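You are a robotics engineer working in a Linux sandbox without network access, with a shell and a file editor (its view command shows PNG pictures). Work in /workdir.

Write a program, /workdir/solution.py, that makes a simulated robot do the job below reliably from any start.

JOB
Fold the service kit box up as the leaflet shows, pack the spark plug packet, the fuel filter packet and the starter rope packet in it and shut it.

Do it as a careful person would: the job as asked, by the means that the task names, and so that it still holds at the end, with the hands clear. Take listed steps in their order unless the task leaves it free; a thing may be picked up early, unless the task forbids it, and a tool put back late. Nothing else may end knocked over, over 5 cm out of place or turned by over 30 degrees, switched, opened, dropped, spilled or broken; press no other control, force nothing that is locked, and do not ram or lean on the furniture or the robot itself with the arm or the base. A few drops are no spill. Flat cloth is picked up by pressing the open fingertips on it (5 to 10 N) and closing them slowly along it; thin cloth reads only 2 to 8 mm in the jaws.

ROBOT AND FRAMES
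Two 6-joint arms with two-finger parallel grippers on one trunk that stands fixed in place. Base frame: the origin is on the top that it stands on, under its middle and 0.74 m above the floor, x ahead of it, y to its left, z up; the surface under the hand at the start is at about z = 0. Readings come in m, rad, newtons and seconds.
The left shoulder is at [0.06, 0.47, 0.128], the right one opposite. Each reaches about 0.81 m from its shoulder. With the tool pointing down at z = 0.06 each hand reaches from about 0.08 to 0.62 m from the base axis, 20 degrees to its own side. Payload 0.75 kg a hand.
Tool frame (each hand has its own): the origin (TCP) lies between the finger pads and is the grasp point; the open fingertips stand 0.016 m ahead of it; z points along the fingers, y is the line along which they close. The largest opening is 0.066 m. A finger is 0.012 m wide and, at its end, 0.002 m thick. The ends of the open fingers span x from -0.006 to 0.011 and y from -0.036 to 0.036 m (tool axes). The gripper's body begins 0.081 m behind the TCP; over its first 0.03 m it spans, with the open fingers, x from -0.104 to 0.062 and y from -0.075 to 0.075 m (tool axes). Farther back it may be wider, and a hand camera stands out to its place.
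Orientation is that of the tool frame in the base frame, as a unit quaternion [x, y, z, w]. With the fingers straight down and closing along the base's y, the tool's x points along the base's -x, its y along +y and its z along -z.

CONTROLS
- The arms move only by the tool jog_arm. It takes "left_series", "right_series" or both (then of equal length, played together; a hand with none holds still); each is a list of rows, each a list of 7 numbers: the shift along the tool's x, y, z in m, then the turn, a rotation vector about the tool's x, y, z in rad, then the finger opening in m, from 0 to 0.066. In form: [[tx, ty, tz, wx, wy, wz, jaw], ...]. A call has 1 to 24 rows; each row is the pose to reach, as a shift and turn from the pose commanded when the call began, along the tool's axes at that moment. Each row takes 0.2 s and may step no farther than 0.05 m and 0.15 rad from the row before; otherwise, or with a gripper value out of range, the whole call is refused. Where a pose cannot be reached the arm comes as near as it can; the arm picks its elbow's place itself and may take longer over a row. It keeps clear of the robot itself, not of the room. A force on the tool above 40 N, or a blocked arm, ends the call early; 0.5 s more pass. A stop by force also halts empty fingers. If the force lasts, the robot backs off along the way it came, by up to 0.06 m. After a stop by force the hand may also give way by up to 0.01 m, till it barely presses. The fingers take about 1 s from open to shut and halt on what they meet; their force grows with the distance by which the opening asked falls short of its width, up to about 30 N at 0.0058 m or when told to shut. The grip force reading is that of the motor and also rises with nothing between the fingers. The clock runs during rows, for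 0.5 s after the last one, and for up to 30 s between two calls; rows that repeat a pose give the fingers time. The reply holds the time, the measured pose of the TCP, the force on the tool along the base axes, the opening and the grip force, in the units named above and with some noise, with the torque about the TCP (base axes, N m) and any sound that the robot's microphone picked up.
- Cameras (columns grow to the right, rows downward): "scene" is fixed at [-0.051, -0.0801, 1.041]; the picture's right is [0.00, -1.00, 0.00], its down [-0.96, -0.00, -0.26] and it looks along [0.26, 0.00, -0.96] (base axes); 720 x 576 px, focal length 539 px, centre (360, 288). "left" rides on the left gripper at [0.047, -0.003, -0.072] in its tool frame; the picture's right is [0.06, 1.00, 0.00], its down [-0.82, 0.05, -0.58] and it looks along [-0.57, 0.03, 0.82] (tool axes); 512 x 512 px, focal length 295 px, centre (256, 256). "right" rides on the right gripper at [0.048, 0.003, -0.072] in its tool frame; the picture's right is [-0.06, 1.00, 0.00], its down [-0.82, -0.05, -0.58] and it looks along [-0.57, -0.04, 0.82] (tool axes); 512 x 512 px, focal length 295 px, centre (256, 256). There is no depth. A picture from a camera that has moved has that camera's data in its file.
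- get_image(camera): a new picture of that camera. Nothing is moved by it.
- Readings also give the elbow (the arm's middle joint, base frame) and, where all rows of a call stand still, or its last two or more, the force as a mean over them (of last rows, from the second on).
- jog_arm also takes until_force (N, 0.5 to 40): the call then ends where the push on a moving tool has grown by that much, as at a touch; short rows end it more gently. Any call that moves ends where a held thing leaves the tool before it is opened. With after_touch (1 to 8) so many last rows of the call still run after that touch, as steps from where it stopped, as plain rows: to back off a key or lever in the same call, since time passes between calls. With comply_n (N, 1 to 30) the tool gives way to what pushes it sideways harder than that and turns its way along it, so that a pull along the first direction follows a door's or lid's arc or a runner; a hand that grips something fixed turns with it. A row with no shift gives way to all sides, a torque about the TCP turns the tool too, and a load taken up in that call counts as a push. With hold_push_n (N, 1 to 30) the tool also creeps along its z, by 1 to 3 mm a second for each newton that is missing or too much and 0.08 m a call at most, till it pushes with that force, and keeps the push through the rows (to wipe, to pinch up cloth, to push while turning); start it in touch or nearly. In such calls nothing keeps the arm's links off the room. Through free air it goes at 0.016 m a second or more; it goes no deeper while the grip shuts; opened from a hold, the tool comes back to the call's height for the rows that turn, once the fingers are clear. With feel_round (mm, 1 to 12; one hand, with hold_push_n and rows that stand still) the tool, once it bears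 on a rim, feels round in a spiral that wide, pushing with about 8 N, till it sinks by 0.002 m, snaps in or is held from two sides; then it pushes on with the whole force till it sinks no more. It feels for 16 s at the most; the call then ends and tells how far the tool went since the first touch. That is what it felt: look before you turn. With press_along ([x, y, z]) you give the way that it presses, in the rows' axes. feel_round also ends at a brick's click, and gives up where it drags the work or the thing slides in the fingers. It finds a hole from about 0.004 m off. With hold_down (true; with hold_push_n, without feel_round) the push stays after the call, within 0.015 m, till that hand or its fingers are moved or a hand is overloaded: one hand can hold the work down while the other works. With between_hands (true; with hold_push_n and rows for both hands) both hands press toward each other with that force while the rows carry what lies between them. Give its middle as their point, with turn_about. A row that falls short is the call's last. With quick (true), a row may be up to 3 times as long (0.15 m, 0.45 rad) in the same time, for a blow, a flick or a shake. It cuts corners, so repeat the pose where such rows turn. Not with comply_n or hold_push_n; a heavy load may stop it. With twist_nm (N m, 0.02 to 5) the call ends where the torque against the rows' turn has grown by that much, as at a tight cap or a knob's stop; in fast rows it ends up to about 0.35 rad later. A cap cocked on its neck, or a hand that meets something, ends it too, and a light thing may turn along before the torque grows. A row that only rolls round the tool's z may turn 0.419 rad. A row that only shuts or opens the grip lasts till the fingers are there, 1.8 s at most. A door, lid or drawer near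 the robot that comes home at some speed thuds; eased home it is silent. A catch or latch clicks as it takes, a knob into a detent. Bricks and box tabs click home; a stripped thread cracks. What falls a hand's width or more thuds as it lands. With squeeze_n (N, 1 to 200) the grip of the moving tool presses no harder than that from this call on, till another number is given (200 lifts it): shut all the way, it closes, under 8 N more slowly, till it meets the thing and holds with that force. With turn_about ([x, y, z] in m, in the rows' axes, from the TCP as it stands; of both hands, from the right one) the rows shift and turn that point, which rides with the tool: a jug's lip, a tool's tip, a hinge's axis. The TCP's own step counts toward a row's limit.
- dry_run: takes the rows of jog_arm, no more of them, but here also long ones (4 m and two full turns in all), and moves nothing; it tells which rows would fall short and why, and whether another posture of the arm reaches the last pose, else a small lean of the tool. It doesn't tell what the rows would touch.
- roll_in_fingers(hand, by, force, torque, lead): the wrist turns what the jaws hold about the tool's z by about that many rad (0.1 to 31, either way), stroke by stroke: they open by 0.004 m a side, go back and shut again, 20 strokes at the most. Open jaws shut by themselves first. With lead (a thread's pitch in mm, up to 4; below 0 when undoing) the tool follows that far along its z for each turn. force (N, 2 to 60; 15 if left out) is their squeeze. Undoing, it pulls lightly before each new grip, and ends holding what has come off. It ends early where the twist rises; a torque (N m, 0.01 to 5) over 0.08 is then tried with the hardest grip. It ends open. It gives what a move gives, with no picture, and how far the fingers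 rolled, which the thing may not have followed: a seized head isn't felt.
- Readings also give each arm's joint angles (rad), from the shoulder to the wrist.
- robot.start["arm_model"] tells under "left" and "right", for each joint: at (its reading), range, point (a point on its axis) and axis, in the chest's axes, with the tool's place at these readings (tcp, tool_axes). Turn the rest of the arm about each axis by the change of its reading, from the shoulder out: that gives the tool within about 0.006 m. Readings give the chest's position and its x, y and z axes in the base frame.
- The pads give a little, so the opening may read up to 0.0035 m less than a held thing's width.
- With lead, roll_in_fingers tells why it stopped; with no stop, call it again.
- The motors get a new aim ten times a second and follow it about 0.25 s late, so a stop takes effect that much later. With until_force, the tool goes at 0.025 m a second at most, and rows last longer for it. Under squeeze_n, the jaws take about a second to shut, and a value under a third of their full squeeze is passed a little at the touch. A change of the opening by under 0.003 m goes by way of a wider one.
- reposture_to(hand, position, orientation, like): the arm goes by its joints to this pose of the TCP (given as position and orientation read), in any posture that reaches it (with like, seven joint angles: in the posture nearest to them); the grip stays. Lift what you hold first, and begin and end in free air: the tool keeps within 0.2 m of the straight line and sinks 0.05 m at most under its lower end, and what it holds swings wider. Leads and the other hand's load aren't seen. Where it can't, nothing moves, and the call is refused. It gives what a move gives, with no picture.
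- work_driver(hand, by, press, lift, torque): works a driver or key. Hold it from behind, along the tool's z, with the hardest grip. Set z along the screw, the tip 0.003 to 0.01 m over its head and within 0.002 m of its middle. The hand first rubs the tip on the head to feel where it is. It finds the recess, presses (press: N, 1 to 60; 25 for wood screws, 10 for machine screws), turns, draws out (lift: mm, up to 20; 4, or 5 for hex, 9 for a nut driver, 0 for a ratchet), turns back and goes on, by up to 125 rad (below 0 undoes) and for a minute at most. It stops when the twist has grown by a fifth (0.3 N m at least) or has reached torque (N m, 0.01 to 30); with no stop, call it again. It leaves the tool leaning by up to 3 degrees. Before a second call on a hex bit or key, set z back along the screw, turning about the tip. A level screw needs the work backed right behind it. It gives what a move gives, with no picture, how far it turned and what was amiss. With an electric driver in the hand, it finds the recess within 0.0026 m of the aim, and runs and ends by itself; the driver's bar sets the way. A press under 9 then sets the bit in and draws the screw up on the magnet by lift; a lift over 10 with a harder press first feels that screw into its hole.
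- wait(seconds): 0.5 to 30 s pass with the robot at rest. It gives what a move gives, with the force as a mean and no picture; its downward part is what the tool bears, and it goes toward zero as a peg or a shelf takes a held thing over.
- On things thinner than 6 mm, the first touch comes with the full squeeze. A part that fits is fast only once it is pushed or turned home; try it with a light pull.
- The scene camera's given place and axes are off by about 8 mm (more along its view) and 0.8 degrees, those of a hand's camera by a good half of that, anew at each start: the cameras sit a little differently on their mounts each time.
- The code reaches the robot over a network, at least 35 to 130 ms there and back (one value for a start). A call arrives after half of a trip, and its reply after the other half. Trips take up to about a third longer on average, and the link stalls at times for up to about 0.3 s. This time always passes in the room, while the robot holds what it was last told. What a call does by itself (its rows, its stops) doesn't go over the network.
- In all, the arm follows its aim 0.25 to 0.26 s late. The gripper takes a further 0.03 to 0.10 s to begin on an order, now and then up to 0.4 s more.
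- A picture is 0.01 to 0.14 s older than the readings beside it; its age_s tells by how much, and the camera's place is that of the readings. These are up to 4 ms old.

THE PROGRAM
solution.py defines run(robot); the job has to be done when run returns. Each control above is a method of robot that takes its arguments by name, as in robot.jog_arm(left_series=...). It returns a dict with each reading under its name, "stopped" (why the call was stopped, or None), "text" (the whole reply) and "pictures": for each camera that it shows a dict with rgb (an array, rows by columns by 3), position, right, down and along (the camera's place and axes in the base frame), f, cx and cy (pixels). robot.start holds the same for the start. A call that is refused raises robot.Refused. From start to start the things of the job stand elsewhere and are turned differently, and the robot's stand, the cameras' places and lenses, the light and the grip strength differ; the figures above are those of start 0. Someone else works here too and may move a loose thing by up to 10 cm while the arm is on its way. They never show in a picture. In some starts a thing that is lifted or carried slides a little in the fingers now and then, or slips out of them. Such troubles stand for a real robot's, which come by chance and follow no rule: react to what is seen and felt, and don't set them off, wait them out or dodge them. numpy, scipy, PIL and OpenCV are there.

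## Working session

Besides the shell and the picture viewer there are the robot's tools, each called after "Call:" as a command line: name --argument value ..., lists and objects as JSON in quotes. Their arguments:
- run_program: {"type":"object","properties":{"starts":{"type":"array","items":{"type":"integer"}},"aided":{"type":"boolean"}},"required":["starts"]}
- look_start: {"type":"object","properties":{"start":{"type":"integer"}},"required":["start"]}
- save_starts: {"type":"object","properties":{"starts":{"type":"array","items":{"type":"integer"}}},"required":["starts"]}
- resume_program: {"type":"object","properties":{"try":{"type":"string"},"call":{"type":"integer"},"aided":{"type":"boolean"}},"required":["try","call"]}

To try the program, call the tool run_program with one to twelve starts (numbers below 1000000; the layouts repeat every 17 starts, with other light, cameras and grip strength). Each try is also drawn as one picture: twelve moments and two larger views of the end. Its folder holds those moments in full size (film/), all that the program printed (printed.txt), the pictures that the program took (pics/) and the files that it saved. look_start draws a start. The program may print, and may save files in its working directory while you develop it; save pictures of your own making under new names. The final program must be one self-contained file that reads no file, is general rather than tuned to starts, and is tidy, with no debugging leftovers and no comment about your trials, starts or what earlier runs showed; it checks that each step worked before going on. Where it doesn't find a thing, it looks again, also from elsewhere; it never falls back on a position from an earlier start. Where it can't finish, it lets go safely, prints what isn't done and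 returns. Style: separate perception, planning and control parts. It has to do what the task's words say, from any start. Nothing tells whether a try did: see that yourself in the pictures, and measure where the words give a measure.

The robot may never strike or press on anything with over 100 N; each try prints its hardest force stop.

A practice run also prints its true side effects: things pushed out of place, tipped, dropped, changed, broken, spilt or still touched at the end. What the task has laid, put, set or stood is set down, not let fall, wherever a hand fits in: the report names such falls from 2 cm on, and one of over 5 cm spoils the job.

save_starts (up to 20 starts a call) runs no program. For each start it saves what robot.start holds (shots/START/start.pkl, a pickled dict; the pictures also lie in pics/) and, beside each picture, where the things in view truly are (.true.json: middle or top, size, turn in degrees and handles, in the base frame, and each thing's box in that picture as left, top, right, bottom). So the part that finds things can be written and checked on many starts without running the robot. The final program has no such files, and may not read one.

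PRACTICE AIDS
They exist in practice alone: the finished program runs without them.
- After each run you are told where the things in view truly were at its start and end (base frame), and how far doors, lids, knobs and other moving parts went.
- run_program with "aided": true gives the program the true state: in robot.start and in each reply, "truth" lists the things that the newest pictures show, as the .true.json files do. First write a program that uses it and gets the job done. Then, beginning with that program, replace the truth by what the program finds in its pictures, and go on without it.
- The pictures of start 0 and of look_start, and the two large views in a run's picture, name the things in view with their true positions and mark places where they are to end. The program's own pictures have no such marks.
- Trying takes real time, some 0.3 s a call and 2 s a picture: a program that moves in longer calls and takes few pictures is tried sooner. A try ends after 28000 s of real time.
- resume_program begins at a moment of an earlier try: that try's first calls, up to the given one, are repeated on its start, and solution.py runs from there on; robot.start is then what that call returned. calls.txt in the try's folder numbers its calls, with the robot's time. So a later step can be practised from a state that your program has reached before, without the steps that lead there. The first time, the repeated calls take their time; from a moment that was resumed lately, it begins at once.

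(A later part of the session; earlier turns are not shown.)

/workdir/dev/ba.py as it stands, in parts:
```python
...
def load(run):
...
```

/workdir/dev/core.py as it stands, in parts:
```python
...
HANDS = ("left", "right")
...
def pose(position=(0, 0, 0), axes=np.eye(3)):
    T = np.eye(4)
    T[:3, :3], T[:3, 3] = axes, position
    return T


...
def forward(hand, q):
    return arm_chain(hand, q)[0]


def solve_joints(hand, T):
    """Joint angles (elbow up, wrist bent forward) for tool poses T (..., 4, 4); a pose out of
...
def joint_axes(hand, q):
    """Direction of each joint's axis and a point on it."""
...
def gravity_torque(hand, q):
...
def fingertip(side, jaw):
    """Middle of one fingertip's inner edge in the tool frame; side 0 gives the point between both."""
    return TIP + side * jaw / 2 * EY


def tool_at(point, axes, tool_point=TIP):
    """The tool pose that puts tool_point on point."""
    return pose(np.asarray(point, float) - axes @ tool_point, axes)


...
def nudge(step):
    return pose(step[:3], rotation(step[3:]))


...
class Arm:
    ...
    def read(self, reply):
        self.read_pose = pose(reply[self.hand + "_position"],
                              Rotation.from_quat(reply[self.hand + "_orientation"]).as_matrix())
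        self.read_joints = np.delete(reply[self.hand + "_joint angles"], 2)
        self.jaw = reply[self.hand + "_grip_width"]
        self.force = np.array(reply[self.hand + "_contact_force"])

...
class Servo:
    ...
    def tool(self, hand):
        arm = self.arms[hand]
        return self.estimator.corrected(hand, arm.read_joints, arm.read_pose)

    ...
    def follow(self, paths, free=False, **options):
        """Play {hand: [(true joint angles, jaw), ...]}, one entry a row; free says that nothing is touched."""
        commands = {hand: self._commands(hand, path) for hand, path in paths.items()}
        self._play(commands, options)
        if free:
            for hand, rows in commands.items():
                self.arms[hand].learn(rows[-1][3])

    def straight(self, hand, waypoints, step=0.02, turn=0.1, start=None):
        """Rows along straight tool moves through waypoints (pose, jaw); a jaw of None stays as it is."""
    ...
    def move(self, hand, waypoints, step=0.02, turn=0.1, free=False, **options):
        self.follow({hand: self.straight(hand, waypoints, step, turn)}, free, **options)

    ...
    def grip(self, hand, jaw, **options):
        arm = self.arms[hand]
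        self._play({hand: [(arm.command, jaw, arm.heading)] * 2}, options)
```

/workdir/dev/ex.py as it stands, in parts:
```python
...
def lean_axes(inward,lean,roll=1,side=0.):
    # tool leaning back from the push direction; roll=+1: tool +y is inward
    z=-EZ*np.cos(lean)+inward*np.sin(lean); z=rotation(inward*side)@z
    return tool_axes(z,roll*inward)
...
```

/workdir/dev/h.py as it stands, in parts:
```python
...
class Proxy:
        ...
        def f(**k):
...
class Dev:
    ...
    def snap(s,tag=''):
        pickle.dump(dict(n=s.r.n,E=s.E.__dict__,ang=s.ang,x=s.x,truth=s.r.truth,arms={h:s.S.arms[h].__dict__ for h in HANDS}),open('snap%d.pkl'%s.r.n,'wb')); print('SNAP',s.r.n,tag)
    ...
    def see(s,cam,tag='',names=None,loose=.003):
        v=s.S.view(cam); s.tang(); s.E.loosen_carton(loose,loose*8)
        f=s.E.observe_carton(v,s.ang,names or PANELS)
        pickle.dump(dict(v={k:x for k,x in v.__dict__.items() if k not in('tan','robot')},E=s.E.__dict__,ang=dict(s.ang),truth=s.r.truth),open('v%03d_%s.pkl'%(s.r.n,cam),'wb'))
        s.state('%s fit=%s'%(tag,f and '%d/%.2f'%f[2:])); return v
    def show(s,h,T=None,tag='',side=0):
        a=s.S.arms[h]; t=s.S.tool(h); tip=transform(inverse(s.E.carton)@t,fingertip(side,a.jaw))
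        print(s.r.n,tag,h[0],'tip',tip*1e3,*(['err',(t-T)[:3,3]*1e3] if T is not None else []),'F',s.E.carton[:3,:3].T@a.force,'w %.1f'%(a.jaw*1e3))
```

```bash
cd /workdir && cat >> dev/ex.py <<'EOF'
def flap_at(hinge,out,lean,roll,side=0.):
    R=lean_axes(-out,lean,roll,side); tp=fingertip(-roll,JAW_OPEN)
    return lambda a,z:(tool_at(hinge*[1,1,0]+out*a+EZ*z,R,tp),JAW_OPEN)
def lift_path(hinge,out,L,lean,roll,pre=.008,end=45*DEG,side=0.):
    at=flap_at(hinge,out,lean,roll,side); z0=.002*np.sin(lean)
    w=[at(L+.012,.03),at(L+.008,z0+.003),at(L+.005,z0-.002),at(L-pre,z0-.0015)]
    for a in np.linspace(0,end,8)[1:]: w.append(at((L-pre)*np.cos(a),.0005+(L-pre)*np.sin(a)))
    w.append(at((L+.012)*np.cos(end)+.006,(L+.008)*np.sin(end)))
    return w
def over_path(hinge,out,L,lean,roll,start,end,d=.012,side=0.):
    at=flap_at(hinge,out,lean,roll,side); w=[]
    def tip(a):
        b=min(a,np.pi/2-lean)
        p=np.array([L*np.cos(b)+.0015*np.sin(b)-d*np.sin(lean),L*np.sin(b)-.0015*np.cos(b)-d*np.cos(lean)])
        c,s=np.cos(a-b),np.sin(a-b); return c*p[0]-s*p[1],max(.003,.0015+s*p[0]+c*p[1])
    x,z=tip(start); w=[at(L+.012,z+.01),at(L+.008,z)]
    for a in np.r_[np.arange(start,end,12*DEG),end]: w.append(at(*tip(a)))
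    return w
EOF
cat > solution.py <<'EOF'
import sys; sys.path.insert(0,'/workdir/dev')
from ex import *
def run(robot):
    d=Dev(robot,('007_start4',39)); S,E=d.S,d.E
    hinge=np.array([HALF_WIDTH,0,0]); C=E.carton
    w=[(C@T,j) for T,j in lift_path(hinge,EX,.0474,25*DEG,1)]
    for part in (w[0:3],w[3:4],w[4:5],w[5:7],w[7:11],w[11:]):
        S.move('right',part,.006); d.show('right',part[-1][0],side=-1); d.see('right',loose=.001)
    d.snap(); C=E.carton
    w=[(C@T,j) for T,j in over_path(hinge,EX,.0474,25*DEG,1,15*DEG,160*DEG)]
    for part in (w[0:3],w[3:6],w[6:9],w[9:12],w[12:14],w[14:]):
        S.move('right',part,.008); d.show('right',part[-1][0],side=-1); d.see('right',loose=.001)
    S.move('right',[(pose(C[:3,:3]@[.02,0,.04])@w[-1][0],None),(pose(C[:3,:3]@[.06,0,.06])@w[-1][0],None)]); d.see('right'); d.see('scene'); d.snap()
EOF
```

```text
(no output)
```

Call:
resume_program --try "007_start4" --call 39 --aided true

```text
start 4: the program ran to its end; ended at 78 s after 27 calls; force stops 0; side effects: kit box is still touched; picture: runs/009_start4/film.png
truly, at the start (base frame, m): service kit box middle [0.214, -0.144, 0.002], turned -38.0 degrees; spark plug packet middle [0.087, 0.098, 0.01], turned 172.0 degrees; service kit box inside top [0.215, -0.143, 0.003], turned -38.0 degrees; fuel filter packet middle [0.237, 0.162, 0.01], turned 120.0 degrees; starter rope packet middle [0.677, 0.152, 0.009], turned 20.0 degrees; service kit box right back ear middle [0.36, -0.153, 0.002], turned to 0.0 degrees (shut 90.0, open 0.0); service kit box right side middle [0.308, -0.219, 0.002], turned to 0.0 degrees (shut 90.0, open 0.0); box leaflet middle [0.549, -0.132, 0.133], turned -105.0 degrees; service kit box right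 lid wing middle [0.404, -0.081, 0.002], turned to 0.0 degrees (shut 90.0, open 0.0); service kit box lid flap middle [0.363, 0.044, 0.002], turned to 0.0 degrees (shut 90.0, open 0.0); service kit box right front ear middle [0.253, -0.287, 0.002], turned to -0.0 degrees (shut 90.0, open 0.0); service kit box back wall middle [0.267, -0.077, 0.002], turned to -0.0 degrees (shut 90.0, open 0.0); service kit box left lid wing middle [0.232, 0.055, 0.002], turned to 0.0 degrees (shut 90.0, open 0.0); service kit box lid middle [0.316, -0.015, 0.002], turned to -0.0 degrees (shut 90.0, open 0.0); service kit box front wall middle [0.16, -0.211, 0.002], turned to -0.0 degrees (shut 90.0, open 0.0); service kit box wall top middle [0.144, -0.232, 0.002], turned to -0.0 degrees (shut 90.0, open 0.0)
truly, at the end (base frame, m): service kit box middle [0.214, -0.146, 0.002], turned -38.0 degrees; spark plug packet middle [0.087, 0.098, 0.01], turned 172.0 degrees; service kit box inside top [0.215, -0.144, 0.003], turned -38.0 degrees; starter rope packet middle [0.677, 0.152, 0.009], turned 20.0 degrees; service kit box back wall middle [0.267, -0.079, 0.002], turned to 0.0 degrees (shut 90.0, open 0.0); service kit box left side middle [0.12, -0.071, 0.002], turned to 0.0 degrees (shut 90.0, open 0.0); service kit box right side middle [0.308, -0.22, 0.002], turned to 0.0 degrees (shut 90.0, open 0.0); service kit box left back ear middle [0.173, -0.005, 0.002], turned to 0.0 degrees (shut 90.0, open 0.0); service kit box front wall middle [0.161, -0.213, 0.002], turned to -0.0 degrees (shut 90.0, open 0.0); service kit box right back ear middle [0.36, -0.154, 0.002], turned to 0.0 degrees (shut 90.0, open 0.0); service kit box right front ear middle [0.254, -0.289, 0.002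], turned to -0.0 degrees (shut 90.0, open 0.0); service kit box lid middle [0.317, -0.016, 0.002], turned to -0.0 degrees (shut 90.0, open 0.0); service kit box wall top middle [0.144, -0.234, 0.002], turned to -0.0 degrees (shut 90.0, open 0.0); service kit box left front ear middle [0.066, -0.14, 0.002], turned to -0.0 degrees (shut 90.0, open 0.0); service kit box left lid wing middle [0.233, 0.054, 0.002], turned to 0.0 degrees (shut 90.0, open 0.0); service kit box inner wall middle [0.128, -0.254, 0.002], turned to -0.0 degrees (shut 90.0, open 0.0)
truly, parts that move: service kit box right back ear turns from 90 (shut) to 0 (open) degrees: 0 at the start, 0 to 0 on the way, 0 at the end; service kit box right side turns from 90 (shut) to 0 (open) degrees: 0 at the start, 0 to 0.5 on the way, 0 at the end; service kit box right lid wing turns from 90 (shut) to 0 (open) degrees: 0 at the start, 0 to 0 on the way, 0 at the end; service kit box lid flap turns from 90 (shut) to 0 (open) degrees: 0 at the start, 0 to 0 on the way, 0 at the end; service kit box right front ear turns from 90 (shut) to 0 (open) degrees: -0 at the start, -0 to -0 on the way, -0 at the end; service kit box back wall turns from 90 (shut) to 0 (open) degrees: -0 at the start, -0 to -0 on the way, 0 at the end; service kit box left lid wing turns from 90 (shut) to 0 (open) degrees: 0 at the start, 0 to 0 on the way, 0 at the end; service kit box lid turns from 90 (shut) to 0 (open) degrees: -0 at the start, -0 to -0 on the way, -0 at the end
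40  r tip [149.3  -1.1   1.1] err [-0.2 -1.3  2. ] F [ 5.   2.6 14.2] w 65.3
41  fit=218/0.79 box [0.214, -0.145, 0.002] -38.0 0 
42  r tip [143.2  -0.4   1.1] err [ 4.8 -4.7  1.5] F [10.7  9.5 -0.9] w 66.1
43  fit=214/0.80 box [0.214, -0.145, 0.002] -38.0 0 
44  r tip [136.3   2.    6.4] err [0.9 0.9 1.4] F [-0.2 -0.2 -8.2] w 66.1
45  fit=222/0.77 box [0.214, -0.145, 0.002] -38.0 0 
46  r tip [134.2   1.3  14.7] err [0.5 0.2 1.2] F [-0.9 -1.1 -6.8] w 66.1
47  fit=227/0.77 box [0.214, -0.146, 0.002] -38.0 0 
48  r tip [125.    1.9  28.7] err [0.9 0.6 0.2] F [ 0.9 -0.5 -7.6] w 66.1
49  fit=251/0.78 box [0.214, -0.146, 0.002] -38.0 0 
50  r tip [144.6   1.   40.6] err [0.1 0.4 1.3] F [-1.3 -1.2 -8.1] w 66.1
51  fit=283/0.82 box [0.214, -0.146, 0.002] -38.0 0 
SNAP 51 
52  r tip [139.4   0.7   4.3] err [ 1.7 -0.4  1.2] F [ 6.4 10.2 -1.3] w 66.1
53  fit=220/0.77 box [0.214, -0.146, 0.002] -38.0 0 
54  r tip [123.9   1.1  27.3] err [1.3 0.3 0.7] F [ 0.6  0.9 -7.3] w 66.1
55  fit=249/0.77 box [0.214, -0.146, 0.002] -38.0 0 
56  r tip [99.3 -0.5 35.5] err [-0.6  0.1 -1.2] F [ 3.5 11.3 -2.8] w 66.1
57  fit=251/0.79 box [0.214, -0.146, 0.002] -38.0 0 
58  r tip [77.9 -0.3 30.4] err [-0.4  0.1 -1.5] F [1.4 2.9 4.5] w 66.1
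59  fit=222/0.79 box [0.214, -0.146, 0.002] -38.0 0 
60  r tip [66.4 -0.2 21.7] err [-0.6  0.4 -0.3] F [1.5 1.7 5.4] w 66.1
61  fit=209/0.74 box [0.214, -0.146, 0.002] -38.0 0 
62  r tip [61.5 -1.4 14.1] err [-1.8  0.1 -0.8] F [-0.2 -0.8  5. ] w 66.1
63  fit=198/0.73 box [0.214, -0.146, 0.002] -38.0 0 
65  fit=314/0.83 box [0.214, -0.146, 0.002] -38.0 0 
66  fit=507/0.89 box [0.214, -0.146, 0.002] -38.0 0 
SNAP 66
```

```bash
cd /workdir && cat > solution.py <<'EOF'
import sys; sys.path.insert(0,'/workdir/dev')
from ex import *
def run(robot):
    d=Dev(robot,('007_start4',39)); S,E=d.S,d.E
    hinge=np.array([HALF_WIDTH,0,0]); L=.0474
    for lean,pre,step in ((25,8,.001),(6,8,.001),(6,8,.006),(40,8,.001),(25,14,.006),(6,4,.001)):
        print('----',lean,pre,step); lean*=DEG; pre/=1e3
        C=E.carton; f=flap_at(hinge,EX,lean,1); at=lambda a,z:(C@f(a,z)[0],JAW_OPEN); z0=.002*np.sin(lean)
        S.move('right',[at(L+.012,.03),at(L+.008,z0+.003),at(L+.005,z0-.002)],.008)
        S.move('right',[at(L-pre,z0-.0015)],.004); d.show('right',side=-1)
        S.move('right',[at(L-pre,.003)],step); d.show('right',side=-1); 
        S.move('right',[at(L-pre,.006)],step); d.show('right',side=-1); d.see('right',loose=.001)
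        S.move('right',[at(L+.012,.01),at(L+.012,.03)],.01);  d.see('right',loose=.001)
EOF
```

```text
(no output)
```

Call:
resume_program --try "007_start4" --call 39 --aided true

```text
start 4: the program ran to its end; ended at 110 s after 42 calls; force stops 0; side effects: kit box is still touched; picture: runs/010_start4/film.png
truly, at the start (base frame, m): service kit box middle [0.214, -0.144, 0.002], turned -38.0 degrees; spark plug packet middle [0.087, 0.098, 0.01], turned 172.0 degrees; service kit box inside top [0.215, -0.143, 0.003], turned -38.0 degrees; fuel filter packet middle [0.237, 0.162, 0.01], turned 120.0 degrees; starter rope packet middle [0.677, 0.152, 0.009], turned 20.0 degrees; service kit box right back ear middle [0.36, -0.153, 0.002], turned to 0.0 degrees (shut 90.0, open 0.0); service kit box right side middle [0.308, -0.219, 0.002], turned to 0.0 degrees (shut 90.0, open 0.0); box leaflet middle [0.549, -0.132, 0.133], turned -105.0 degrees; service kit box right lid wing middle [0.404, -0.081, 0.002], turned to 0.0 degrees (shut 90.0, open 0.0); service kit box lid flap middle [0.363, 0.044, 0.002], turned to 0.0 degrees (shut 90.0, open 0.0); service kit box right front ear middle [0.253, -0.287, 0.002], turned to -0.0 degrees (shut 90.0, open 0.0); service kit box back wall middle [0.267, -0.077, 0.002], turned to -0.0 degrees (shut 90.0, open 0.0); service kit box left lid wing middle [0.232, 0.055, 0.002], turned to 0.0 degrees (shut 90.0, open 0.0); service kit box lid middle [0.316, -0.015, 0.002], turned to -0.0 degrees (shut 90.0, open 0.0); service kit box front wall middle [0.16, -0.211, 0.002], turned to -0.0 degrees (shut 90.0, open 0.0); service kit box wall top middle [0.144, -0.232, 0.002], turned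 to -0.0 degrees (shut 90.0, open 0.0)
truly, at the end (base frame, m): service kit box middle [0.21, -0.146, 0.002], turned -40.0 degrees; spark plug packet middle [0.087, 0.098, 0.01], turned 172.0 degrees; service kit box inside top [0.211, -0.145, 0.003], turned -40.0 degrees; fuel filter packet middle [0.237, 0.162, 0.01], turned 120.0 degrees; starter rope packet middle [0.677, 0.152, 0.009], turned 20.0 degrees; service kit box right side middle [0.302, -0.223, 0.002], turned to 1.3 degrees (shut 90.0, open 0.0); service kit box back wall middle [0.265, -0.081, 0.002], turned to 0.0 degrees (shut 90.0, open 0.0); service kit box right back ear middle [0.357, -0.158, 0.002], turned to 0.0 degrees (shut 90.0, open 0.0); service kit box left side middle [0.118, -0.069, 0.002], turned to 0.0 degrees (shut 90.0, open 0.0); service kit box right front ear middle [0.246, -0.29, 0.002], turned to -0.0 degrees (shut 90.0, open 0.0); service kit box left back ear middle [0.172, -0.004, 0.002], turned to 0.1 degrees (shut 90.0, open 0.0); service kit box front wall middle [0.156, -0.212, 0.002], turned to -0.0 degrees (shut 90.0, open 0.0); service kit box lid middle [0.316, -0.019, 0.002], turned to -0.0 degrees (shut 90.0, open 0.0); service kit box wall top middle [0.138, -0.232, 0.002], turned to -0.0 degrees (shut 90.0, open 0.0); service kit box left front ear middle [0.062, -0.136, 0.002], turned to -0.0 degrees (shut 90.0, open 0.0); service kit box left lid wing middle [0.234, 0.053, 0.002], turned to 0.0 degrees (shut 90.0, open 0.0)
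truly, parts that move: service kit box right back ear turns from 90 (shut) to 0 (open) degrees: 0 at the start, 0 to 0 on the way, 0 at the end; service kit box right side turns from 90 (shut) to 0 (open) degrees: 0 at the start, 0 to 6.4 on the way, 1.3 at the end; service kit box right lid wing turns from 90 (shut) to 0 (open) degrees: 0 at the start, 0 to 0 on the way, -0 at the end; service kit box lid flap turns from 90 (shut) to 0 (open) degrees: 0 at the start, 0 to 0 on the way, 0 at the end; service kit box right front ear turns from 90 (shut) to 0 (open) degrees: -0 at the start, -0 to -0 on the way, -0 at the end; service kit box back wall turns from 90 (shut) to 0 (open) degrees: -0 at the start, -0 to 0.1 on the way, 0 at the end; service kit box left lid wing turns from 90 (shut) to 0 (open) degrees: 0 at the start, 0 to 0 on the way, 0 at the end; service kit box lid turns from 90 (shut) to 0 (open) degrees: -0 at the start, -0 to -0 on the way, -0 at the end
---- 25 8 0.001
41  r tip [143.   -0.5   1.2] F [10.1  8.1 -2.6] w 65.9
42  r tip [136.1   1.2   5. ] F [ 0.2 -0.7 -6.7] w 65.9
43  r tip [134.9  -1.    6.9] F [ 2.7 11.4 -5. ] w 65.9
44  fit=223/0.75 box [0.213, -0.146, 0.002] -39.0 0 
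46  fit=259/0.80 box [0.214, -0.146, 0.002] -39.0 0 
---- 6 8 0.001
48  r tip [142.9   1.2   0.9] F [ 8.8 12.7 -0.9] w 65.9
49  r tip [141.8  -1.4   2.8] F [ 7.8  8.9 -5.7] w 65.9
50  r tip [135.4   2.6   8.2] F [ 0.7 -1.8 -7. ] w 65.9
51  fit=192/0.96 box [0.212, -0.146, 0.002] -39.0 0 RS=1
53  fit=194/0.99 box [0.212, -0.146, 0.002] -39.0 0 RS=1
---- 6 8 0.006
55  r tip [149.6   0.6   0.9] F [13.5  5.  12.2] w 65.9
56  r tip [142.3  -1.1   2.3] F [ 6.8  6.4 -6. ] w 65.9
57  r tip [141.7  -1.    5.4] F [ 8.1 -2.9 -9.3] w 65.9
58  fit=192/0.99 box [0.211, -0.146, 0.002] -40.0 0 RS=6
60  fit=199/0.99 box [0.211, -0.146, 0.002] -40.0 0 
---- 40 8 0.001
62  r tip [142.5  -0.3   1.7] F [13.3  8.6 -1.1] w 65.7
63  r tip [142.2  -1.2   3.7] F [12.7 11.5 -4.5] w 65.7
64  r tip [135.9   1.7   8.4] F [-0.6 -2.4 -5.9] w 65.7
65  fit=312/0.84 box [0.211, -0.146, 0.002] -40.0 0 
67  fit=334/0.84 box [0.211, -0.146, 0.002] -40.0 0 
---- 25 14 0.006
69  r tip [142.8  -1.    1.3] F [16.   6.4  1.9] w 66.0
70  r tip [142.   -2.1   2.2] F [14.4  8.2 -6.5] w 66.0
71  r tip [141.9  -1.8   4.8] F [11.7 -5.4 -9.2] w 66.0
72  fit=215/0.79 box [0.21, -0.146, 0.002] -40.0 0 RS=5
74  fit=257/0.80 box [0.21, -0.146, 0.002] -40.0 0 
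---- 6 4 0.001
76  r tip [150.6  -0.    0.5] F [12.3  5.  15.6] w 66.0
77  r tip [142.9  -1.5   3.1] F [ 5.3  8.  -7.1] w 66.0
78  r tip [139.4   1.4   7.1] F [-0.  -0.9 -8.5] w 66.0
79  fit=194/0.97 box [0.21, -0.146, 0.002] -40.0 0 RS=1
81  fit=203/1.00 box [0.21, -0.146, 0.002] -40.0 0 RS=1
```

```bash
cd /workdir && cat > solution.py <<'EOF'
import sys; sys.path.insert(0,'/workdir/dev')
from ex import *
def run(robot):
    d=Dev(robot,('007_start4',39)); S,E=d.S,d.E
    hinge=np.array([HALF_WIDTH,0,0]); L=.0474
    for sq,depth,step in ((12,.014,.03),(6,.014,.03),(12,.014,.01),(20,.02,.03)):
        print('---- pinch',sq,depth,step)
        C=E.carton; ti=fingertip(1,JAW_OPEN)
        def at(lean,z,jaw=JAW_OPEN,x=L+.005-.066): return C@tool_at(hinge+[x,0,z],lean_axes(-EX,lean,1),fingertip(1,jaw))
        l0=2.6*DEG
        S.move('right',[(at(l0,.03),JAW_OPEN),(at(l0,.006),None)],.01)
        S.move('right',[(at(l0,.003-depth),None)],.005); d.show('right',side=-1)
        S.grip('right',0.,squeeze_n=sq); d.show('right',side=-1); print(S.reply['right_finger_force']); d.see('right',loose=.001)
        j=S.arms['right'].jaw; x=L+.005-.033-j/2
        S.follow({'right':S.straight('right',[(at(l0-7*DEG,.003-depth,j,x),None)],turn=step,start=at(l0,.003-depth,j,x))}); d.show('right',side=-1); d.see('right',loose=.001)
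        S.grip('right',JAW_OPEN,squeeze_n=200); S.move('right',[(at(l0,.03),None)],.01); d.see('right',loose=.001)
    t=S.tool('left'); S.move('left',[(pose(-.016*EZ)@t,None)],.005); d.show('left')
    for lean,pre,step in ((25,22,.002),(8,22,.002),(8,16,.006),(40,22,.006)):
        print('----',lean,pre,step); lean*=DEG; pre/=1e3
        C=E.carton; f=flap_at(hinge,EX,lean,1); at=lambda a,z:(C@f(a,z)[0],JAW_OPEN); z0=.002*np.sin(lean)
        w=[at(L+.012,.03),at(L+.008,z0+.003),at(L+.005,z0-.002)]
        S.move('right',w,.008)
        S.move('right',[at(L-pre,z0-.001)],.004); d.show('right',side=-1)
        S.follow({'right':S.straight('right',[at(L-pre,.006)],step,start=at(L-pre,z0-.001)[0])}); d.show('right',side=-1); d.see('right',loose=.001)
        S.move('right',[at(L+.012,.01),at(L+.012,.03)],.01);  d.see('right',loose=.001)
EOF
```

```text
(no output)
```

Call:
resume_program --try "007_start4" --call 39 --aided true

```text
start 4: the program crashed; ended at 61 s after 2 calls; force stops 1, the hardest at 50 N; side effects: kit box is still touched; picture: runs/011_start4/film.png
truly, at the start (base frame, m): service kit box middle [0.214, -0.144, 0.002], turned -38.0 degrees; spark plug packet middle [0.087, 0.098, 0.01], turned 172.0 degrees; service kit box inside top [0.215, -0.143, 0.003], turned -38.0 degrees; fuel filter packet middle [0.237, 0.162, 0.01], turned 120.0 degrees; starter rope packet middle [0.677, 0.152, 0.009], turned 20.0 degrees; service kit box right back ear middle [0.36, -0.153, 0.002], turned to 0.0 degrees (shut 90.0, open 0.0); service kit box right side middle [0.308, -0.219, 0.002], turned to 0.0 degrees (shut 90.0, open 0.0); box leaflet middle [0.549, -0.132, 0.133], turned -105.0 degrees; service kit box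 right lid wing middle [0.404, -0.081, 0.002], turned to 0.0 degrees (shut 90.0, open 0.0); service kit box lid flap middle [0.363, 0.044, 0.002], turned to 0.0 degrees (shut 90.0, open 0.0); service kit box right front ear middle [0.253, -0.287, 0.002], turned to -0.0 degrees (shut 90.0, open 0.0); service kit box back wall middle [0.267, -0.077, 0.002], turned to -0.0 degrees (shut 90.0, open 0.0); service kit box left lid wing middle [0.232, 0.055, 0.002], turned to 0.0 degrees (shut 90.0, open 0.0); service kit box lid middle [0.316, -0.015, 0.002], turned to -0.0 degrees (shut 90.0, open 0.0); service kit box front wall middle [0.16, -0.211, 0.002], turned to -0.0 degrees (shut 90.0, open 0.0); service kit box wall top middle [0.144, -0.232, 0.002], turned to -0.0 degrees (shut 90.0, open 0.0)
truly, at the end (base frame, m): service kit box middle [0.214, -0.145, 0.002], turned -38.0 degrees; spark plug packet middle [0.087, 0.098, 0.01], turned 172.0 degrees; service kit box inside top [0.215, -0.144, 0.003], turned -38.0 degrees; starter rope packet middle [0.677, 0.152, 0.009], turned 20.0 degrees; service kit box right side middle [0.308, -0.22, 0.002], turned to 0.0 degrees (shut 90.0, open 0.0); service kit box back wall middle [0.267, -0.079, 0.002], turned to 0.0 degrees (shut 90.0, open 0.0); service kit box right back ear middle [0.36, -0.154, 0.002], turned to 0.0 degrees (shut 90.0, open 0.0); service kit box right front ear middle [0.254, -0.289, 0.002], turned to -0.0 degrees (shut 90.0, open 0.0); service kit box left side middle [0.12, -0.071, 0.002], turned to 0.0 degrees (shut 90.0, open 0.0); service kit box left back ear middle [0.172, -0.005, 0.002], turned to 0.0 degrees (shut 90.0, open 0.0); service kit box front wall middle [0.161, -0.212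, 0.002], turned to -0.0 degrees (shut 90.0, open 0.0); service kit box lid middle [0.317, -0.016, 0.002], turned to -0.0 degrees (shut 90.0, open 0.0); service kit box wall top middle [0.144, -0.233, 0.002], turned to -0.0 degrees (shut 90.0, open 0.0); service kit box left front ear middle [0.066, -0.139, 0.002], turned to -0.0 degrees (shut 90.0, open 0.0); service kit box left lid wing middle [0.233, 0.054, 0.002], turned to 0.0 degrees (shut 90.0, open 0.0); service kit box right lid wing middle [0.404, -0.082, 0.002], turned to -0.0 degrees (shut 90.0, open 0.0)
truly, parts that move: service kit box right back ear turns from 90 (shut) to 0 (open) degrees: 0 at the start, 0 to 0 on the way, 0 at the end; service kit box right side turns from 90 (shut) to 0 (open) degrees: 0 at the start, 0 to 0 on the way, 0 at the end; service kit box right lid wing turns from 90 (shut) to 0 (open) degrees: 0 at the start, 0 to 0 on the way, -0 at the end; service kit box lid flap turns from 90 (shut) to 0 (open) degrees: 0 at the start, 0 to 0 on the way, 0 at the end; service kit box right front ear turns from 90 (shut) to 0 (open) degrees: -0 at the start, -0 to -0 on the way, -0 at the end; service kit box back wall turns from 90 (shut) to 0 (open) degrees: -0 at the start, -0 to -0 on the way, 0 at the end; service kit box left lid wing turns from 90 (shut) to 0 (open) degrees: 0 at the start, 0 to 0 on the way, 0 at the end; service kit box lid turns from 90 (shut) to 0 (open) degrees: -0 at the start, -0 to -0 on the way, -0 at the end
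---- pinch 12 0.014 0.03
   [41] stops so far 1, the hardest at 50 N
   [41] stopped in row 4 (right hand) the force on the tool passed its limit at 50 N (the readings are from after the stop); the commanded pose is now the measured one
   [41] STOP stopped in row 4 (right hand): the force on the tool passed its limit at 50 N (the readings are from after the stop); the commanded pose is now the measured one
Traceback (most recent call last):
  File "solution.py", line 12, in run
    S.move('right',[(at(l0,.003-depth),None)],.005); d.show('right',side=-1)
    ~~~~~~^^^^^^^^^^^^^^^^^^^^^^^^^^^^^^^^^^^^^^^^^
  File "/workdir/dev/core.py", line 657, in move
    self.follow({hand: self.straight(hand, waypoints, step, turn)}, free, **options)
    ~~~~~~~~~~~^^^^^^^^^^^^^^^^^^^^^^^^^^^^^^^^^^^^^^^^^^^^^^^^^^^^^^^^^^^^^^^^^^^^^
  File "/workdir/dev/core.py", line 639, in follow
    self._play(commands, options)
    ~~~~~~~~~~^^^^^^^^^^^^^^^^^^^
  File "/workdir/dev/core.py", line 634, in _play
    raise Trouble("the arm stopped: " + self.reply["stopped"])
core.Trouble: the arm stopped: stopped in row 4 (right hand): the force on the tool passed its limit at 50 N (the readings are from after the stop); the commanded pose is now the measured one
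```

```bash
cd /workdir && cat > dev/kp.py <<'EOF'
import sys; sys.path.insert(0,'/workdir/dev')
from h import *
def logs(run):
    f=open('/workdir/runs/%s/log.pkl'%run,'rb')
    while True:
        try: yield pickle.load(f)
        except EOFError: return
if __name__=='__main__':
  D=[]
  for run,snap in(('007_start4',('006_start4',33)),('009_start4',('007_start4',39)),('010_start4',('007_start4',39))):
    st=pickle.load(open('/workdir/runs/%s/snap%d.pkl'%snap,'rb')); cmd={h:st['arms'][h]['command'] for h in HANDS}
    for n,name,k,r in logs(run):
        if name!='jog_arm': continue
        for h in HANDS:
            if h+'_series' in k:
                cmd[h]=cmd[h]@nudge(np.array(k[h+'_series'][-1][:6]))
                q=np.delete(r[h+'_joint angles'],2); ax,pt=joint_axes(h,q); p=forward(h,q)[:3,3]
                tau=np.cross(ax,p-pt)@r[h+'_contact_force']+ax@r[h+'_ft_torque']
                D.append((solve_joints(h,cmd[h])-q,tau,gravity_torque(h,q)))
  e,t,g=map(np.array,zip(*D)); np.set_printoptions(precision=2)
  for j in range(6):
    A=np.c_[e[:,j],g[:,j],np.ones(len(e))]; c=np.linalg.lstsq(A,t[:,j],rcond=None)[0]
    print(j,c,'res',np.std(t[:,j]-A@c),'std',t[:,j].std(),'e std',e[:,j].std())
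EOF
python3 dev/kp.py
```

```text
0 [-166.66    0.     -0.23] res 0.5025106267447667 std 1.600426274850916 e std 0.009117259305553257
1 [-159.96   -0.13   -3.54] res 1.3007719164293985 std 2.916490389017043 e std 0.01616913365170811
2 [-265.51    1.7    -6.58] res 1.0701751124352041 std 2.7815770469170134 e std 0.009582040993891473
3 [-58.24  -1.21  -0.15] res 0.43019747011152953 std 0.6637149417904988 e std 0.008387187498339398
4 [-17.91   0.67  -0.96] res 1.0438600145144277 std 1.0575351611489823 e std 0.007524051476152213
5 [-6.75  0.58 -0.  ] res 0.06630639309852382 std 0.07209251537876799 e std 0.00432131265230033
```

```bash
cd /workdir && cat >> dev/kp.py <<'EOF'
  import matplotlib; matplotlib.use('Agg'); import matplotlib.pyplot as P
  f,a=P.subplots(2,3,figsize=(15,8))
  for j in range(6): a.flat[j].scatter(e[:,j]*1e3,t[:,j],c=np.arange(len(e)))
  P.savefig('/workdir/v/a.png')
EOF
python3 dev/kp.py || python3 - <<'EOF'
import sys; sys.path.insert(0,'/workdir/dev')
exec(open('/workdir/dev/kp.py').read().split('  import matplotlib')[0])
for a,b in zip(e,t): print(np.round(a*1e3),b)
EOF
```

```text
0 [-166.66    0.     -0.23] res 0.5025106267447667 std 1.600426274850916 e std 0.009117259305553257
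1 [-159.96   -0.13   -3.54] res 1.3007719164293985 std 2.916490389017043 e std 0.01616913365170811
2 [-265.51    1.7    -6.58] res 1.0701751124352041 std 2.7815770469170134 e std 0.009582040993891473
3 [-58.24  -1.21  -0.15] res 0.43019747011152953 std 0.6637149417904988 e std 0.008387187498339398
4 [-17.91   0.67  -0.96] res 1.0438600145144277 std 1.0575351611489823 e std 0.007524051476152213
5 [-6.75  0.58 -0.  ] res 0.06630639309852382 std 0.07209251537876799 e std 0.00432131265230033
0 [-166.66    0.     -0.23] res 0.5025106267447667 std 1.600426274850916 e std 0.009117259305553257
1 [-159.96   -0.13   -3.54] res 1.3007719164293985 std 2.916490389017043 e std 0.01616913365170811
2 [-265.51    1.7    -6.58] res 1.0701751124352041 std 2.7815770469170134 e std 0.009582040993891473
3 [-58.24  -1.21  -0.15] res 0.43019747011152953 std 0.6637149417904988 e std 0.008387187498339398
4 [-17.91   0.67  -0.96] res 1.0438600145144277 std 1.0575351611489823 e std 0.007524051476152213
5 [-6.75  0.58 -0.  ] res 0.06630639309852382 std 0.07209251537876799 e std 0.00432131265230033
[  1.  -9.  15.  10. -12.  -9.] [-0.05 -3.19 -3.13  0.16 -1.1  -0.05]
[-3. -5.  6.  8. -8. -8.] [ 0.4  -3.2  -2.82  0.23 -0.83 -0.06]
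[-1.  5.  1.  1. -4. -1.] [ 0.23 -5.03 -3.31  0.29 -0.65 -0.03]
[  5.  -9.  10.   2. -10.   3.] [-0.01 -1.66 -1.77  0.35 -0.13 -0.01]
[  6.  -1.   6.   7. -10.  -1.] [-1.96 -5.31 -4.45 -0.08 -0.28  0.15]
[ 10. -29.   3.   7.   0.   3.] [-2.18 -0.76 -4.49 -0.24 -2.43 -0.03]
[  0. -37. -13.  -0.   7.   4.] [ 0.05  2.6   1.84 -0.31 -0.33  0.07]
[ -0. -31.   1.   9.  -0.   2.] [-1.17  0.05 -3.93  0.11 -2.35 -0.1 ]
[  0. -32.   1.   5.  -1.   2.] [-0.88 -0.31 -3.88  0.2  -2.08 -0.08]
[16. -2.  3.  8. -6. 13.] [-2.55 -1.93 -1.58 -0.26  0.01 -0.09]
[ 9. -5.  4.  4. -6. -0.] [-0.98 -1.59 -1.91 -0.13 -0.39 -0.09]
[ 5.  1.  0.  8. -7. -3.] [-1.52 -5.02 -4.17  0.15 -0.09  0.05]
[ 17. -32.   6.  18.  -3.   2.] [-3.26 -0.63 -4.16 -0.77 -2.47 -0.06]
[  1. -35. -13.   8.   7.   2.] [ 0.05  2.6   1.57 -0.66 -0.61 -0.07]
[  4. -34. -16.  -1.   9.   5.] [ 0.15  2.21  1.71 -0.37 -0.29  0.02]
[  2. -35. -16.  -0.  14.   4.] [-0.5   2.36  1.53 -0.64 -0.62  0.02]
[ -7. -34. -14.   4.   6.  -7.] [ 0.22  2.69  2.18 -0.34 -0.26  0.09]
[  4. -36.   8.  12.  -5.   1.] [-1.82 -0.5  -3.88 -0.15 -2.27 -0.05]
[  2. -36. -13.   3.  10.   2.] [-0.35  2.16  1.02 -0.43 -0.81  0.01]
[  2. -43.   7.   8.  -7.   4.] [-1.17  0.4  -3.27  0.08 -2.2  -0.08]
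[ 2. -5.  0.  1.  2.  7.] [-0.36 -1.54 -1.93  0.2  -0.21 -0.1 ]
[ 3. -3.  1.  2.  2.  8.] [-0.36 -1.74 -1.66  0.17  0.08 -0.09]
[ 2. -2. -3.  1.  2.  4.] [ 0.19 -1.47 -0.64  0.34  0.55  0.02]
[ -4. -32. -19.  -4.   9.  -1.] [ 0.31  2.18  1.84 -0.24 -0.26  0.09]
[ 5.  1.  4.  8. -7. -3.] [-1.72 -5.01 -4.1   0.07 -0.08  0.07]
[ 17. -33.   6.  16.  -2.   3.] [-3.09  0.12 -3.22 -0.87 -2.22 -0.06]
[  2. -34.  -9.   7.   2.   3.] [-0.06  2.19  1.47 -0.69 -0.4  -0.09]
[  2. -33.  -1.  -2.   5.   7.] [-0.79  0.41 -3.49  0.51 -2.67  0.01]
[ -1. -40. -13.  -1.   6.   7.] [ 0.13  2.56  1.97 -0.49 -0.34 -0.01]
[  6.  -0.  11.   4. -14.   0.] [-1.21 -5.97 -5.53 -0.38 -0.8   0.08]
[ 16. -35.   9.  17.  -5.   5.] [-2.76 -0.84 -4.82 -0.94 -2.56 -0.  ]
[ 14. -35.  -2.  15.  10.   5.] [-2.47  0.65 -2.8  -1.21 -2.41 -0.13]
[  2. -36.  -7.   1.   2.  -1.] [-0.27  2.39  2.05 -0.39  0.04 -0.04]
[ -3. -37. -12.   0.   2.   2.] [ 0.21  2.38  1.96 -0.   -0.03  0.01]
[ 7.  2.  5.  4. -6. -1.] [-1.06 -6.19 -4.99 -0.4  -0.3   0.11]
[30. -1.  9. 28. -2.  4.] [-4.67 -4.88 -5.34 -2.15 -1.5   0.04]
[ 16. -37.   2.  16.   7.   2.] [-2.19  1.01 -1.71 -1.17 -1.89 -0.11]
[ 14. -38. -17.  18.   7.  -6.] [-2.99  3.22  2.69 -1.44 -0.03  0.06]
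[ -0. -36. -17.  -4.   9.   9.] [ 0.25  2.83  2.37  0.01 -0.02  0.01]
[-0.  1.  4.  7. -2. -2.] [-1.07 -2.96 -2.42  0.41  0.32  0.05]
[ 18. -33.   7.  16.   2.   4.] [-4.17 -0.68 -4.38 -0.5  -2.64  0.02]
[ 16. -32.  -0.  15.  16.   3.] [-3.96  0.02 -4.85 -0.34 -3.53 -0.04]
[  2. -34. -10.   6.   4.   1.] [ 0.08  1.92  1.64 -0.88 -0.42 -0.05]
[ -4. -35. -18.   1.   9.   7.] [ 0.55  2.77  1.97 -0.66 -0.65  0.01]
[  8.  -2.   7.   8. -13.  -4.] [-1.72 -5.43 -4.53  0.22 -0.13  0.09]
[ 29. -30.   8.  29.   1.  -3.] [-5.38 -1.37 -4.16 -1.59 -2.4   0.08]
[ 27. -36.   3.  29.  12.  -1.] [-4.89  0.74 -3.47 -1.8  -3.55  0.  ]
[ 25. -39. -14.  28.  12.  -0.] [-4.43  3.13  2.4  -2.64 -0.96  0.14]
[ -6. -34. -16.  -0.  11.   3.] [ 0.31  2.45  1.68 -0.32 -0.47  0.01]
[  8.   1.   8.   6. -11.  -2.] [-1.25 -5.53 -4.39 -0.41 -0.19  0.14]
[25. -1. 10. 21. -8. -4.] [-4.3  -5.74 -5.75 -1.77 -1.16  0.14]
[ 10. -34.  -1.  10.   7.   2.] [-1.71  1.25 -1.98 -0.66 -2.1  -0.05]
[ -2. -35. -13.   9.   6.   0.] [ 0.03  2.76  2.07 -0.29 -0.12 -0.08]
[ -2. -38. -14.  -6.   8.   7.] [-0.18  2.6   1.88 -0.2  -0.21  0.03]Traceback (most recent call last):
  File "/workdir/dev/kp.py", line 24, in <module>
    import matplotlib; matplotlib.use('Agg'); import matplotlib.pyplot as P
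    ^^^^^^^^^^^^^^^^^
ModuleNotFoundError: No module named 'matplotlib'
```

```bash
cd /workdir && cat > dev/kp.py <<'EOF'
import sys; sys.path.insert(0,'/workdir/dev')
from h import *
def logs(run):
    f=open('/workdir/runs/%s/log.pkl'%run,'rb')
    while True:
        try: yield pickle.load(f)
        except EOFError: return
if __name__=='__main__':
  D=[]
  for run,snap in(('007_start4',('006_start4',33)),('009_start4',('007_start4',39)),('010_start4',('007_start4',39))):
    st=pickle.load(open('/workdir/runs/%s/snap%d.pkl'%snap,'rb')); cmd={h:st['arms'][h]['command'] for h in HANDS}
    for n,name,k,r in logs(run):
        if name!='jog_arm': continue
        for h in HANDS:
            if h+'_series' in k: cmd[h]=cmd[h]@nudge(np.array(k[h+'_series'][-1][:6]))
        for h in HANDS:
            if h+'_series' in k or n%10==0:
                q=np.delete(r[h+'_joint angles'],2); ax,pt=joint_axes(h,q); p=forward(h,q)[:3,3]
                D.append((solve_joints(h,cmd[h])-q,np.cross(ax,p-pt),ax,gravity_torque(h,q),r[h+'_contact_force'],r[h+'_ft_torque']))
  np.set_printoptions(precision=2)
  for w in(0,.3,1,2,3,5,8,12,20):
    A=[];b=[]
    for e,Jv,Jw,g,F,M in D:
        J=np.c_[Jv,Jw]; W=np.diag([1,1,1,1,1,1.]); 
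        P=np.linalg.solve(J.T@J+np.diag([1e-9]*3+[w*w+1e-9]*3),J.T)[:3]
        A.append(np.c_[-P*e,(P*g)[:,1:5]]); b.append(F)
    A=np.vstack(A); b=np.concatenate(b); c=np.linalg.lstsq(A,b,rcond=None)[0]; print(w,c,np.std(b-A@c))
EOF
python3 dev/kp.py
```

```text
0 [152.22 124.09 151.04   9.2  104.02  -9.04  -0.5   -0.4    4.24   0.25] 2.4847391183382017
0.3 [149.   127.84 169.52  61.72 122.48  -3.2   -0.53  -0.49   2.36   0.13] 2.2912828124510627
1 [146.92 130.64 279.49 106.94 206.31  53.03  -0.62  -0.84   0.16   1.57] 1.9055162102165188
2 [159.29 130.49 367.44 101.07 242.7  106.07  -0.65  -1.03   0.6    2.87] 1.8832471170483498
3 [159.91 132.4  392.52 108.45 243.82 203.92  -0.66  -1.09   0.65   3.  ] 1.9120626605664313
5 [159.4  133.81 406.29 115.99 242.49 523.36  -0.67  -1.12   0.68   3.07] 1.9368666097220115
8 [ 158.97  134.38  411.13  119.68  241.68 1306.56   -0.67   -1.13    0.69    3.09] 1.9473219420958119
12 [ 158.78  134.58  412.87  121.18  241.34 2914.76   -0.67   -1.14    0.69    3.1 ] 1.9513085072143566
20 [ 158.68  134.69  413.77  121.99  241.16 8062.01   -0.67   -1.14    0.69    3.11] 1.953404727882116
```

```bash
cd /workdir && cat > solution.py <<'EOF'
import sys; sys.path.insert(0,'/workdir/dev')
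from ex import *
def run(robot):
    d=Dev(robot,('007_start4',39)); S,E=d.S,d.E
    hinge=np.array([HALF_WIDTH,0,0]); L=.0474; C=E.carton
    def at(lean,z,jaw=JAW_OPEN,x=L+.005-.066): return C@tool_at(hinge+[x,0,z],lean_axes(-EX,lean,1),fingertip(1,jaw))
    def rep(h):
        a=S.arms[h]; print('    e',(solve_joints(h,a.command)-a.read_joints)*1e3,'q',a.read_joints*1e3,'M',np.array(S.reply[h+'_ft_torque'])*100)
    l0=2.6*DEG
    S.move('right',[(at(l0,.03),JAW_OPEN),(at(l0,.008),None)],.01); d.show('right',side=-1); rep('right')
    for k in range(0,9):
        S.move('right',[(at(l0,.004-.0015*k),None)],.005); d.show('right',side=-1); rep('right')
        if S.arms['right'].force[2]>28: break
    S.move('right',[(at(l0,.03),None)])
    t=S.tool('left')
    for k in range(2,9):
        S.move('left',[(pose(-.003*k*EZ)@t,None)],.005); d.show('left'); rep('left')
        if S.arms['left'].force[2]>28: break
EOF
```

```text
(no output)
```

Call:
resume_program --try "007_start4" --call 39

```text
start 4: the program ran to its end; ended at 76 s after 17 calls; force stops 0; side effects: kit box is still touched; picture: runs/012_start4/film.png
truly, at the start (base frame, m): service kit box middle [0.214, -0.144, 0.002], turned -38.0 degrees; spark plug packet middle [0.087, 0.098, 0.01], turned 172.0 degrees; service kit box inside top [0.215, -0.143, 0.003], turned -38.0 degrees; fuel filter packet middle [0.237, 0.162, 0.01], turned 120.0 degrees; starter rope packet middle [0.677, 0.152, 0.009], turned 20.0 degrees; service kit box right back ear middle [0.36, -0.153, 0.002], turned to 0.0 degrees (shut 90.0, open 0.0); service kit box right side middle [0.308, -0.219, 0.002], turned to 0.0 degrees (shut 90.0, open 0.0); box leaflet middle [0.549, -0.132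, 0.133], turned -105.0 degrees; service kit box right lid wing middle [0.404, -0.081, 0.002], turned to 0.0 degrees (shut 90.0, open 0.0); service kit box lid flap middle [0.363, 0.044, 0.002], turned to 0.0 degrees (shut 90.0, open 0.0); service kit box right front ear middle [0.253, -0.287, 0.002], turned to -0.0 degrees (shut 90.0, open 0.0); service kit box back wall middle [0.267, -0.077, 0.002], turned to -0.0 degrees (shut 90.0, open 0.0); service kit box left lid wing middle [0.232, 0.055, 0.002], turned to 0.0 degrees (shut 90.0, open 0.0); service kit box lid middle [0.316, -0.015, 0.002], turned to -0.0 degrees (shut 90.0, open 0.0); service kit box front wall middle [0.16, -0.211, 0.002], turned to -0.0 degrees (shut 90.0, open 0.0); service kit box wall top middle [0.144, -0.232, 0.002], turned to -0.0 degrees (shut 90.0, open 0.0)
truly, at the end (base frame, m): service kit box middle [0.216, -0.152, 0.002], turned -38.0 degrees; spark plug packet middle [0.087, 0.098, 0.01], turned 172.0 degrees; service kit box inside top [0.217, -0.151, 0.003], turned -38.0 degrees; starter rope packet middle [0.677, 0.152, 0.009], turned 20.0 degrees; service kit box right side middle [0.31, -0.226, 0.002], turned to 0.0 degrees (shut 90.0, open 0.0); service kit box back wall middle [0.268, -0.085, 0.002], turned to 0.1 degrees (shut 90.0, open 0.0); service kit box right back ear middle [0.362, -0.159, 0.002], turned to 0.0 degrees (shut 90.0, open 0.0); service kit box left side middle [0.121, -0.078, 0.002], turned to 0.1 degrees (shut 90.0, open 0.0); service kit box left back ear middle [0.173, -0.012, 0.002], turned to 0.1 degrees (shut 90.0, open 0.0); service kit box right front ear middle [0.256, -0.295, 0.002], turned to -0.0 degrees (shut 90.0, open 0.0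); service kit box front wall middle [0.163, -0.219, 0.002], turned to 0.0 degrees (shut 90.0, open 0.0); service kit box lid middle [0.317, -0.022, 0.002], turned to -0.1 degrees (shut 90.0, open 0.0); service kit box wall top middle [0.146, -0.241, 0.002], turned to -0.0 degrees (shut 90.0, open 0.0); service kit box left front ear middle [0.067, -0.147, 0.002], turned to -0.0 degrees (shut 90.0, open 0.0); service kit box left lid wing middle [0.233, 0.047, 0.002], turned to 0.0 degrees (shut 90.0, open 0.0); service kit box right lid wing middle [0.405, -0.087, 0.002], turned to -0.0 degrees (shut 90.0, open 0.0)
truly, parts that move: service kit box right back ear turns from 90 (shut) to 0 (open) degrees: 0 at the start, 0 to 0 on the way, 0 at the end; service kit box right side turns from 90 (shut) to 0 (open) degrees: 0 at the start, 0 to 0 on the way, 0 at the end; service kit box right lid wing turns from 90 (shut) to 0 (open) degrees: 0 at the start, 0 to 0 on the way, -0 at the end; service kit box lid flap turns from 90 (shut) to 0 (open) degrees: 0 at the start, 0 to 0 on the way, 0 at the end; service kit box right front ear turns from 90 (shut) to 0 (open) degrees: -0 at the start, -0 to -0 on the way, -0 at the end; service kit box back wall turns from 90 (shut) to 0 (open) degrees: -0 at the start, -0 to 0.1 on the way, 0.1 at the end; service kit box left lid wing turns from 90 (shut) to 0 (open) degrees: 0 at the start, 0 to 0 on the way, 0 at the end; service kit box lid turns from 90 (shut) to 0 (open) degrees: -0 at the start, -0.1 to -0 on the way, -0.1 at the end
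  r tip [147.9  -1.1   4.7] F [0.6 1.9 5.1] w 66.0
    e [ 4.3  0.3 -1.7 -0.6 -2.1  3. ] q [ 771.  197. 2051.   89.  878. -124.] M [-21.  16.   6.]
41  r tip [148.4   0.2   1.9] F [ -0.3 -11.3   2. ] w 66.0
    e [  0.3  -2.1 -12.    0.5  -7.9   6.3] q [ 775.  208. 2047.   82.  871. -119.] M [-16.  24.   3.]
42  r tip [148.5   0.6   0.2] F [-0.5  6.2 11.8] w 65.9
    e [-2.3 -1.9  4.1  2.2 -1.7 -0. ] q [ 771.  211. 2051.   87.  860. -113.] M [-54.   0.   3.]
43  r tip [148.5   0.6   0.2] F [-0.9  2.5 13. ] w 65.8
    e [-2.3  1.4  5.6  2.5 -6.4 -9.7] q [ 771.  211. 2051.   87.  860. -113.] M [-61.  -3. -15.]
44  r tip [148.3   0.5   0.2] F [-0.5  2.  20. ] w 65.3
    e [ -2.3   4.6   7.1   2.7 -11.2 -10.1] q [ 771.  211. 2051.   87.  860. -113.] M [-81.  -1. -21.]
45  r tip [148.3   0.6   0.1] F [-1.3  0.6 23.4] w 65.2
    e [ -2.3   9.9   6.5   2.9 -13.  -13.4] q [ 771.  209. 2053.   87.  857. -110.] M [-101.   -2.  -22.]
46  r tip [148.3   0.6   0.1] F [-0.9 -1.3 24.8] w 65.2
    e [ -2.3  13.2   7.    3.2 -15.7 -13.8] q [ 771.  209. 2054.   87.  855. -110.] M [-113.   -4.  -22.]
47  r tip [148.3   0.6   0.1] F [-1.9 -1.8 28. ] w 65.2
    e [ -2.3  17.6   8.4   3.4 -18.5 -14.2] q [ 771.  208. 2054.   87.  853. -110.] M [-117.   -4.  -21.]
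48  r tip [148.3   0.6   0. ] F [-1.6 -3.6 33. ] w 65.2
    e [ -2.3  20.9   7.8   3.7 -22.2 -14.5] q [ 771.  208. 2056.   87.  852. -110.] M [-139.   -8.  -26.]
50  l tip [-25.5  26.9   6.6] F [ 2.2 -1.6  9.6] w 49.5
    e [  0.1   0.4   6.7   0.3 -13.   -2. ] q [1253.  663. 1382.  311.  637. -585.] M [32.  7. -9.]
51  l tip [-24.   26.2   6.5] F [ 4.4 -2.1 11.9] w 49.6
    e [ 2.1  5.4  4.7 -3.1 -3.5 -3.2] q [1255.  663. 1386.  312.  621. -588.] M [ 33.  31. -14.]
52  l tip [-23.4  25.4   6.7] F [ 1.5  0.1 13.4] w 49.6
    e [ 2.1 10.3  4.7 -3.6 -3.   1.7] q [1255.  663. 1388.  316.  614. -597.] M [ 33.  33. -23.]
53  l tip [-22.4  25.    6.5] F [ 1.2  0.2 15.1] w 49.7
    e [ 2.1 15.4  1.5 -7.1  4.5  3. ] q [1255.  663. 1393.  323.  600. -593.] M [ 34.  27. -25.]
54  l tip [-22.4  24.9   6.4] F [-9.4  7.4 16.1] w 49.7
    e [ 2.1 20.5  3.2 -5.5  3.  -6.8] q [1255.  663. 1393.  325.  600. -597.] M [12. 41. -5.]
55  l tip [-21.9  24.5   6.6] F [-8.9  6.9 17.5] w 49.8
    e [ 2.1 25.6  4.8 -6.9 -3.2 -4.2] q [1255.  663. 1393.  330.  595. -604.] M [ 18.  53. -16.]
56  l tip [-20.9  23.5   6.7] F [-5.9  6.  20.2] w 49.8
    e [  2.1  30.8   4.3  -5.2   0.5 -12.6] q [1255.  663. 1395.  332.  585. -600.] M [ 26.  71. -23.]
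```

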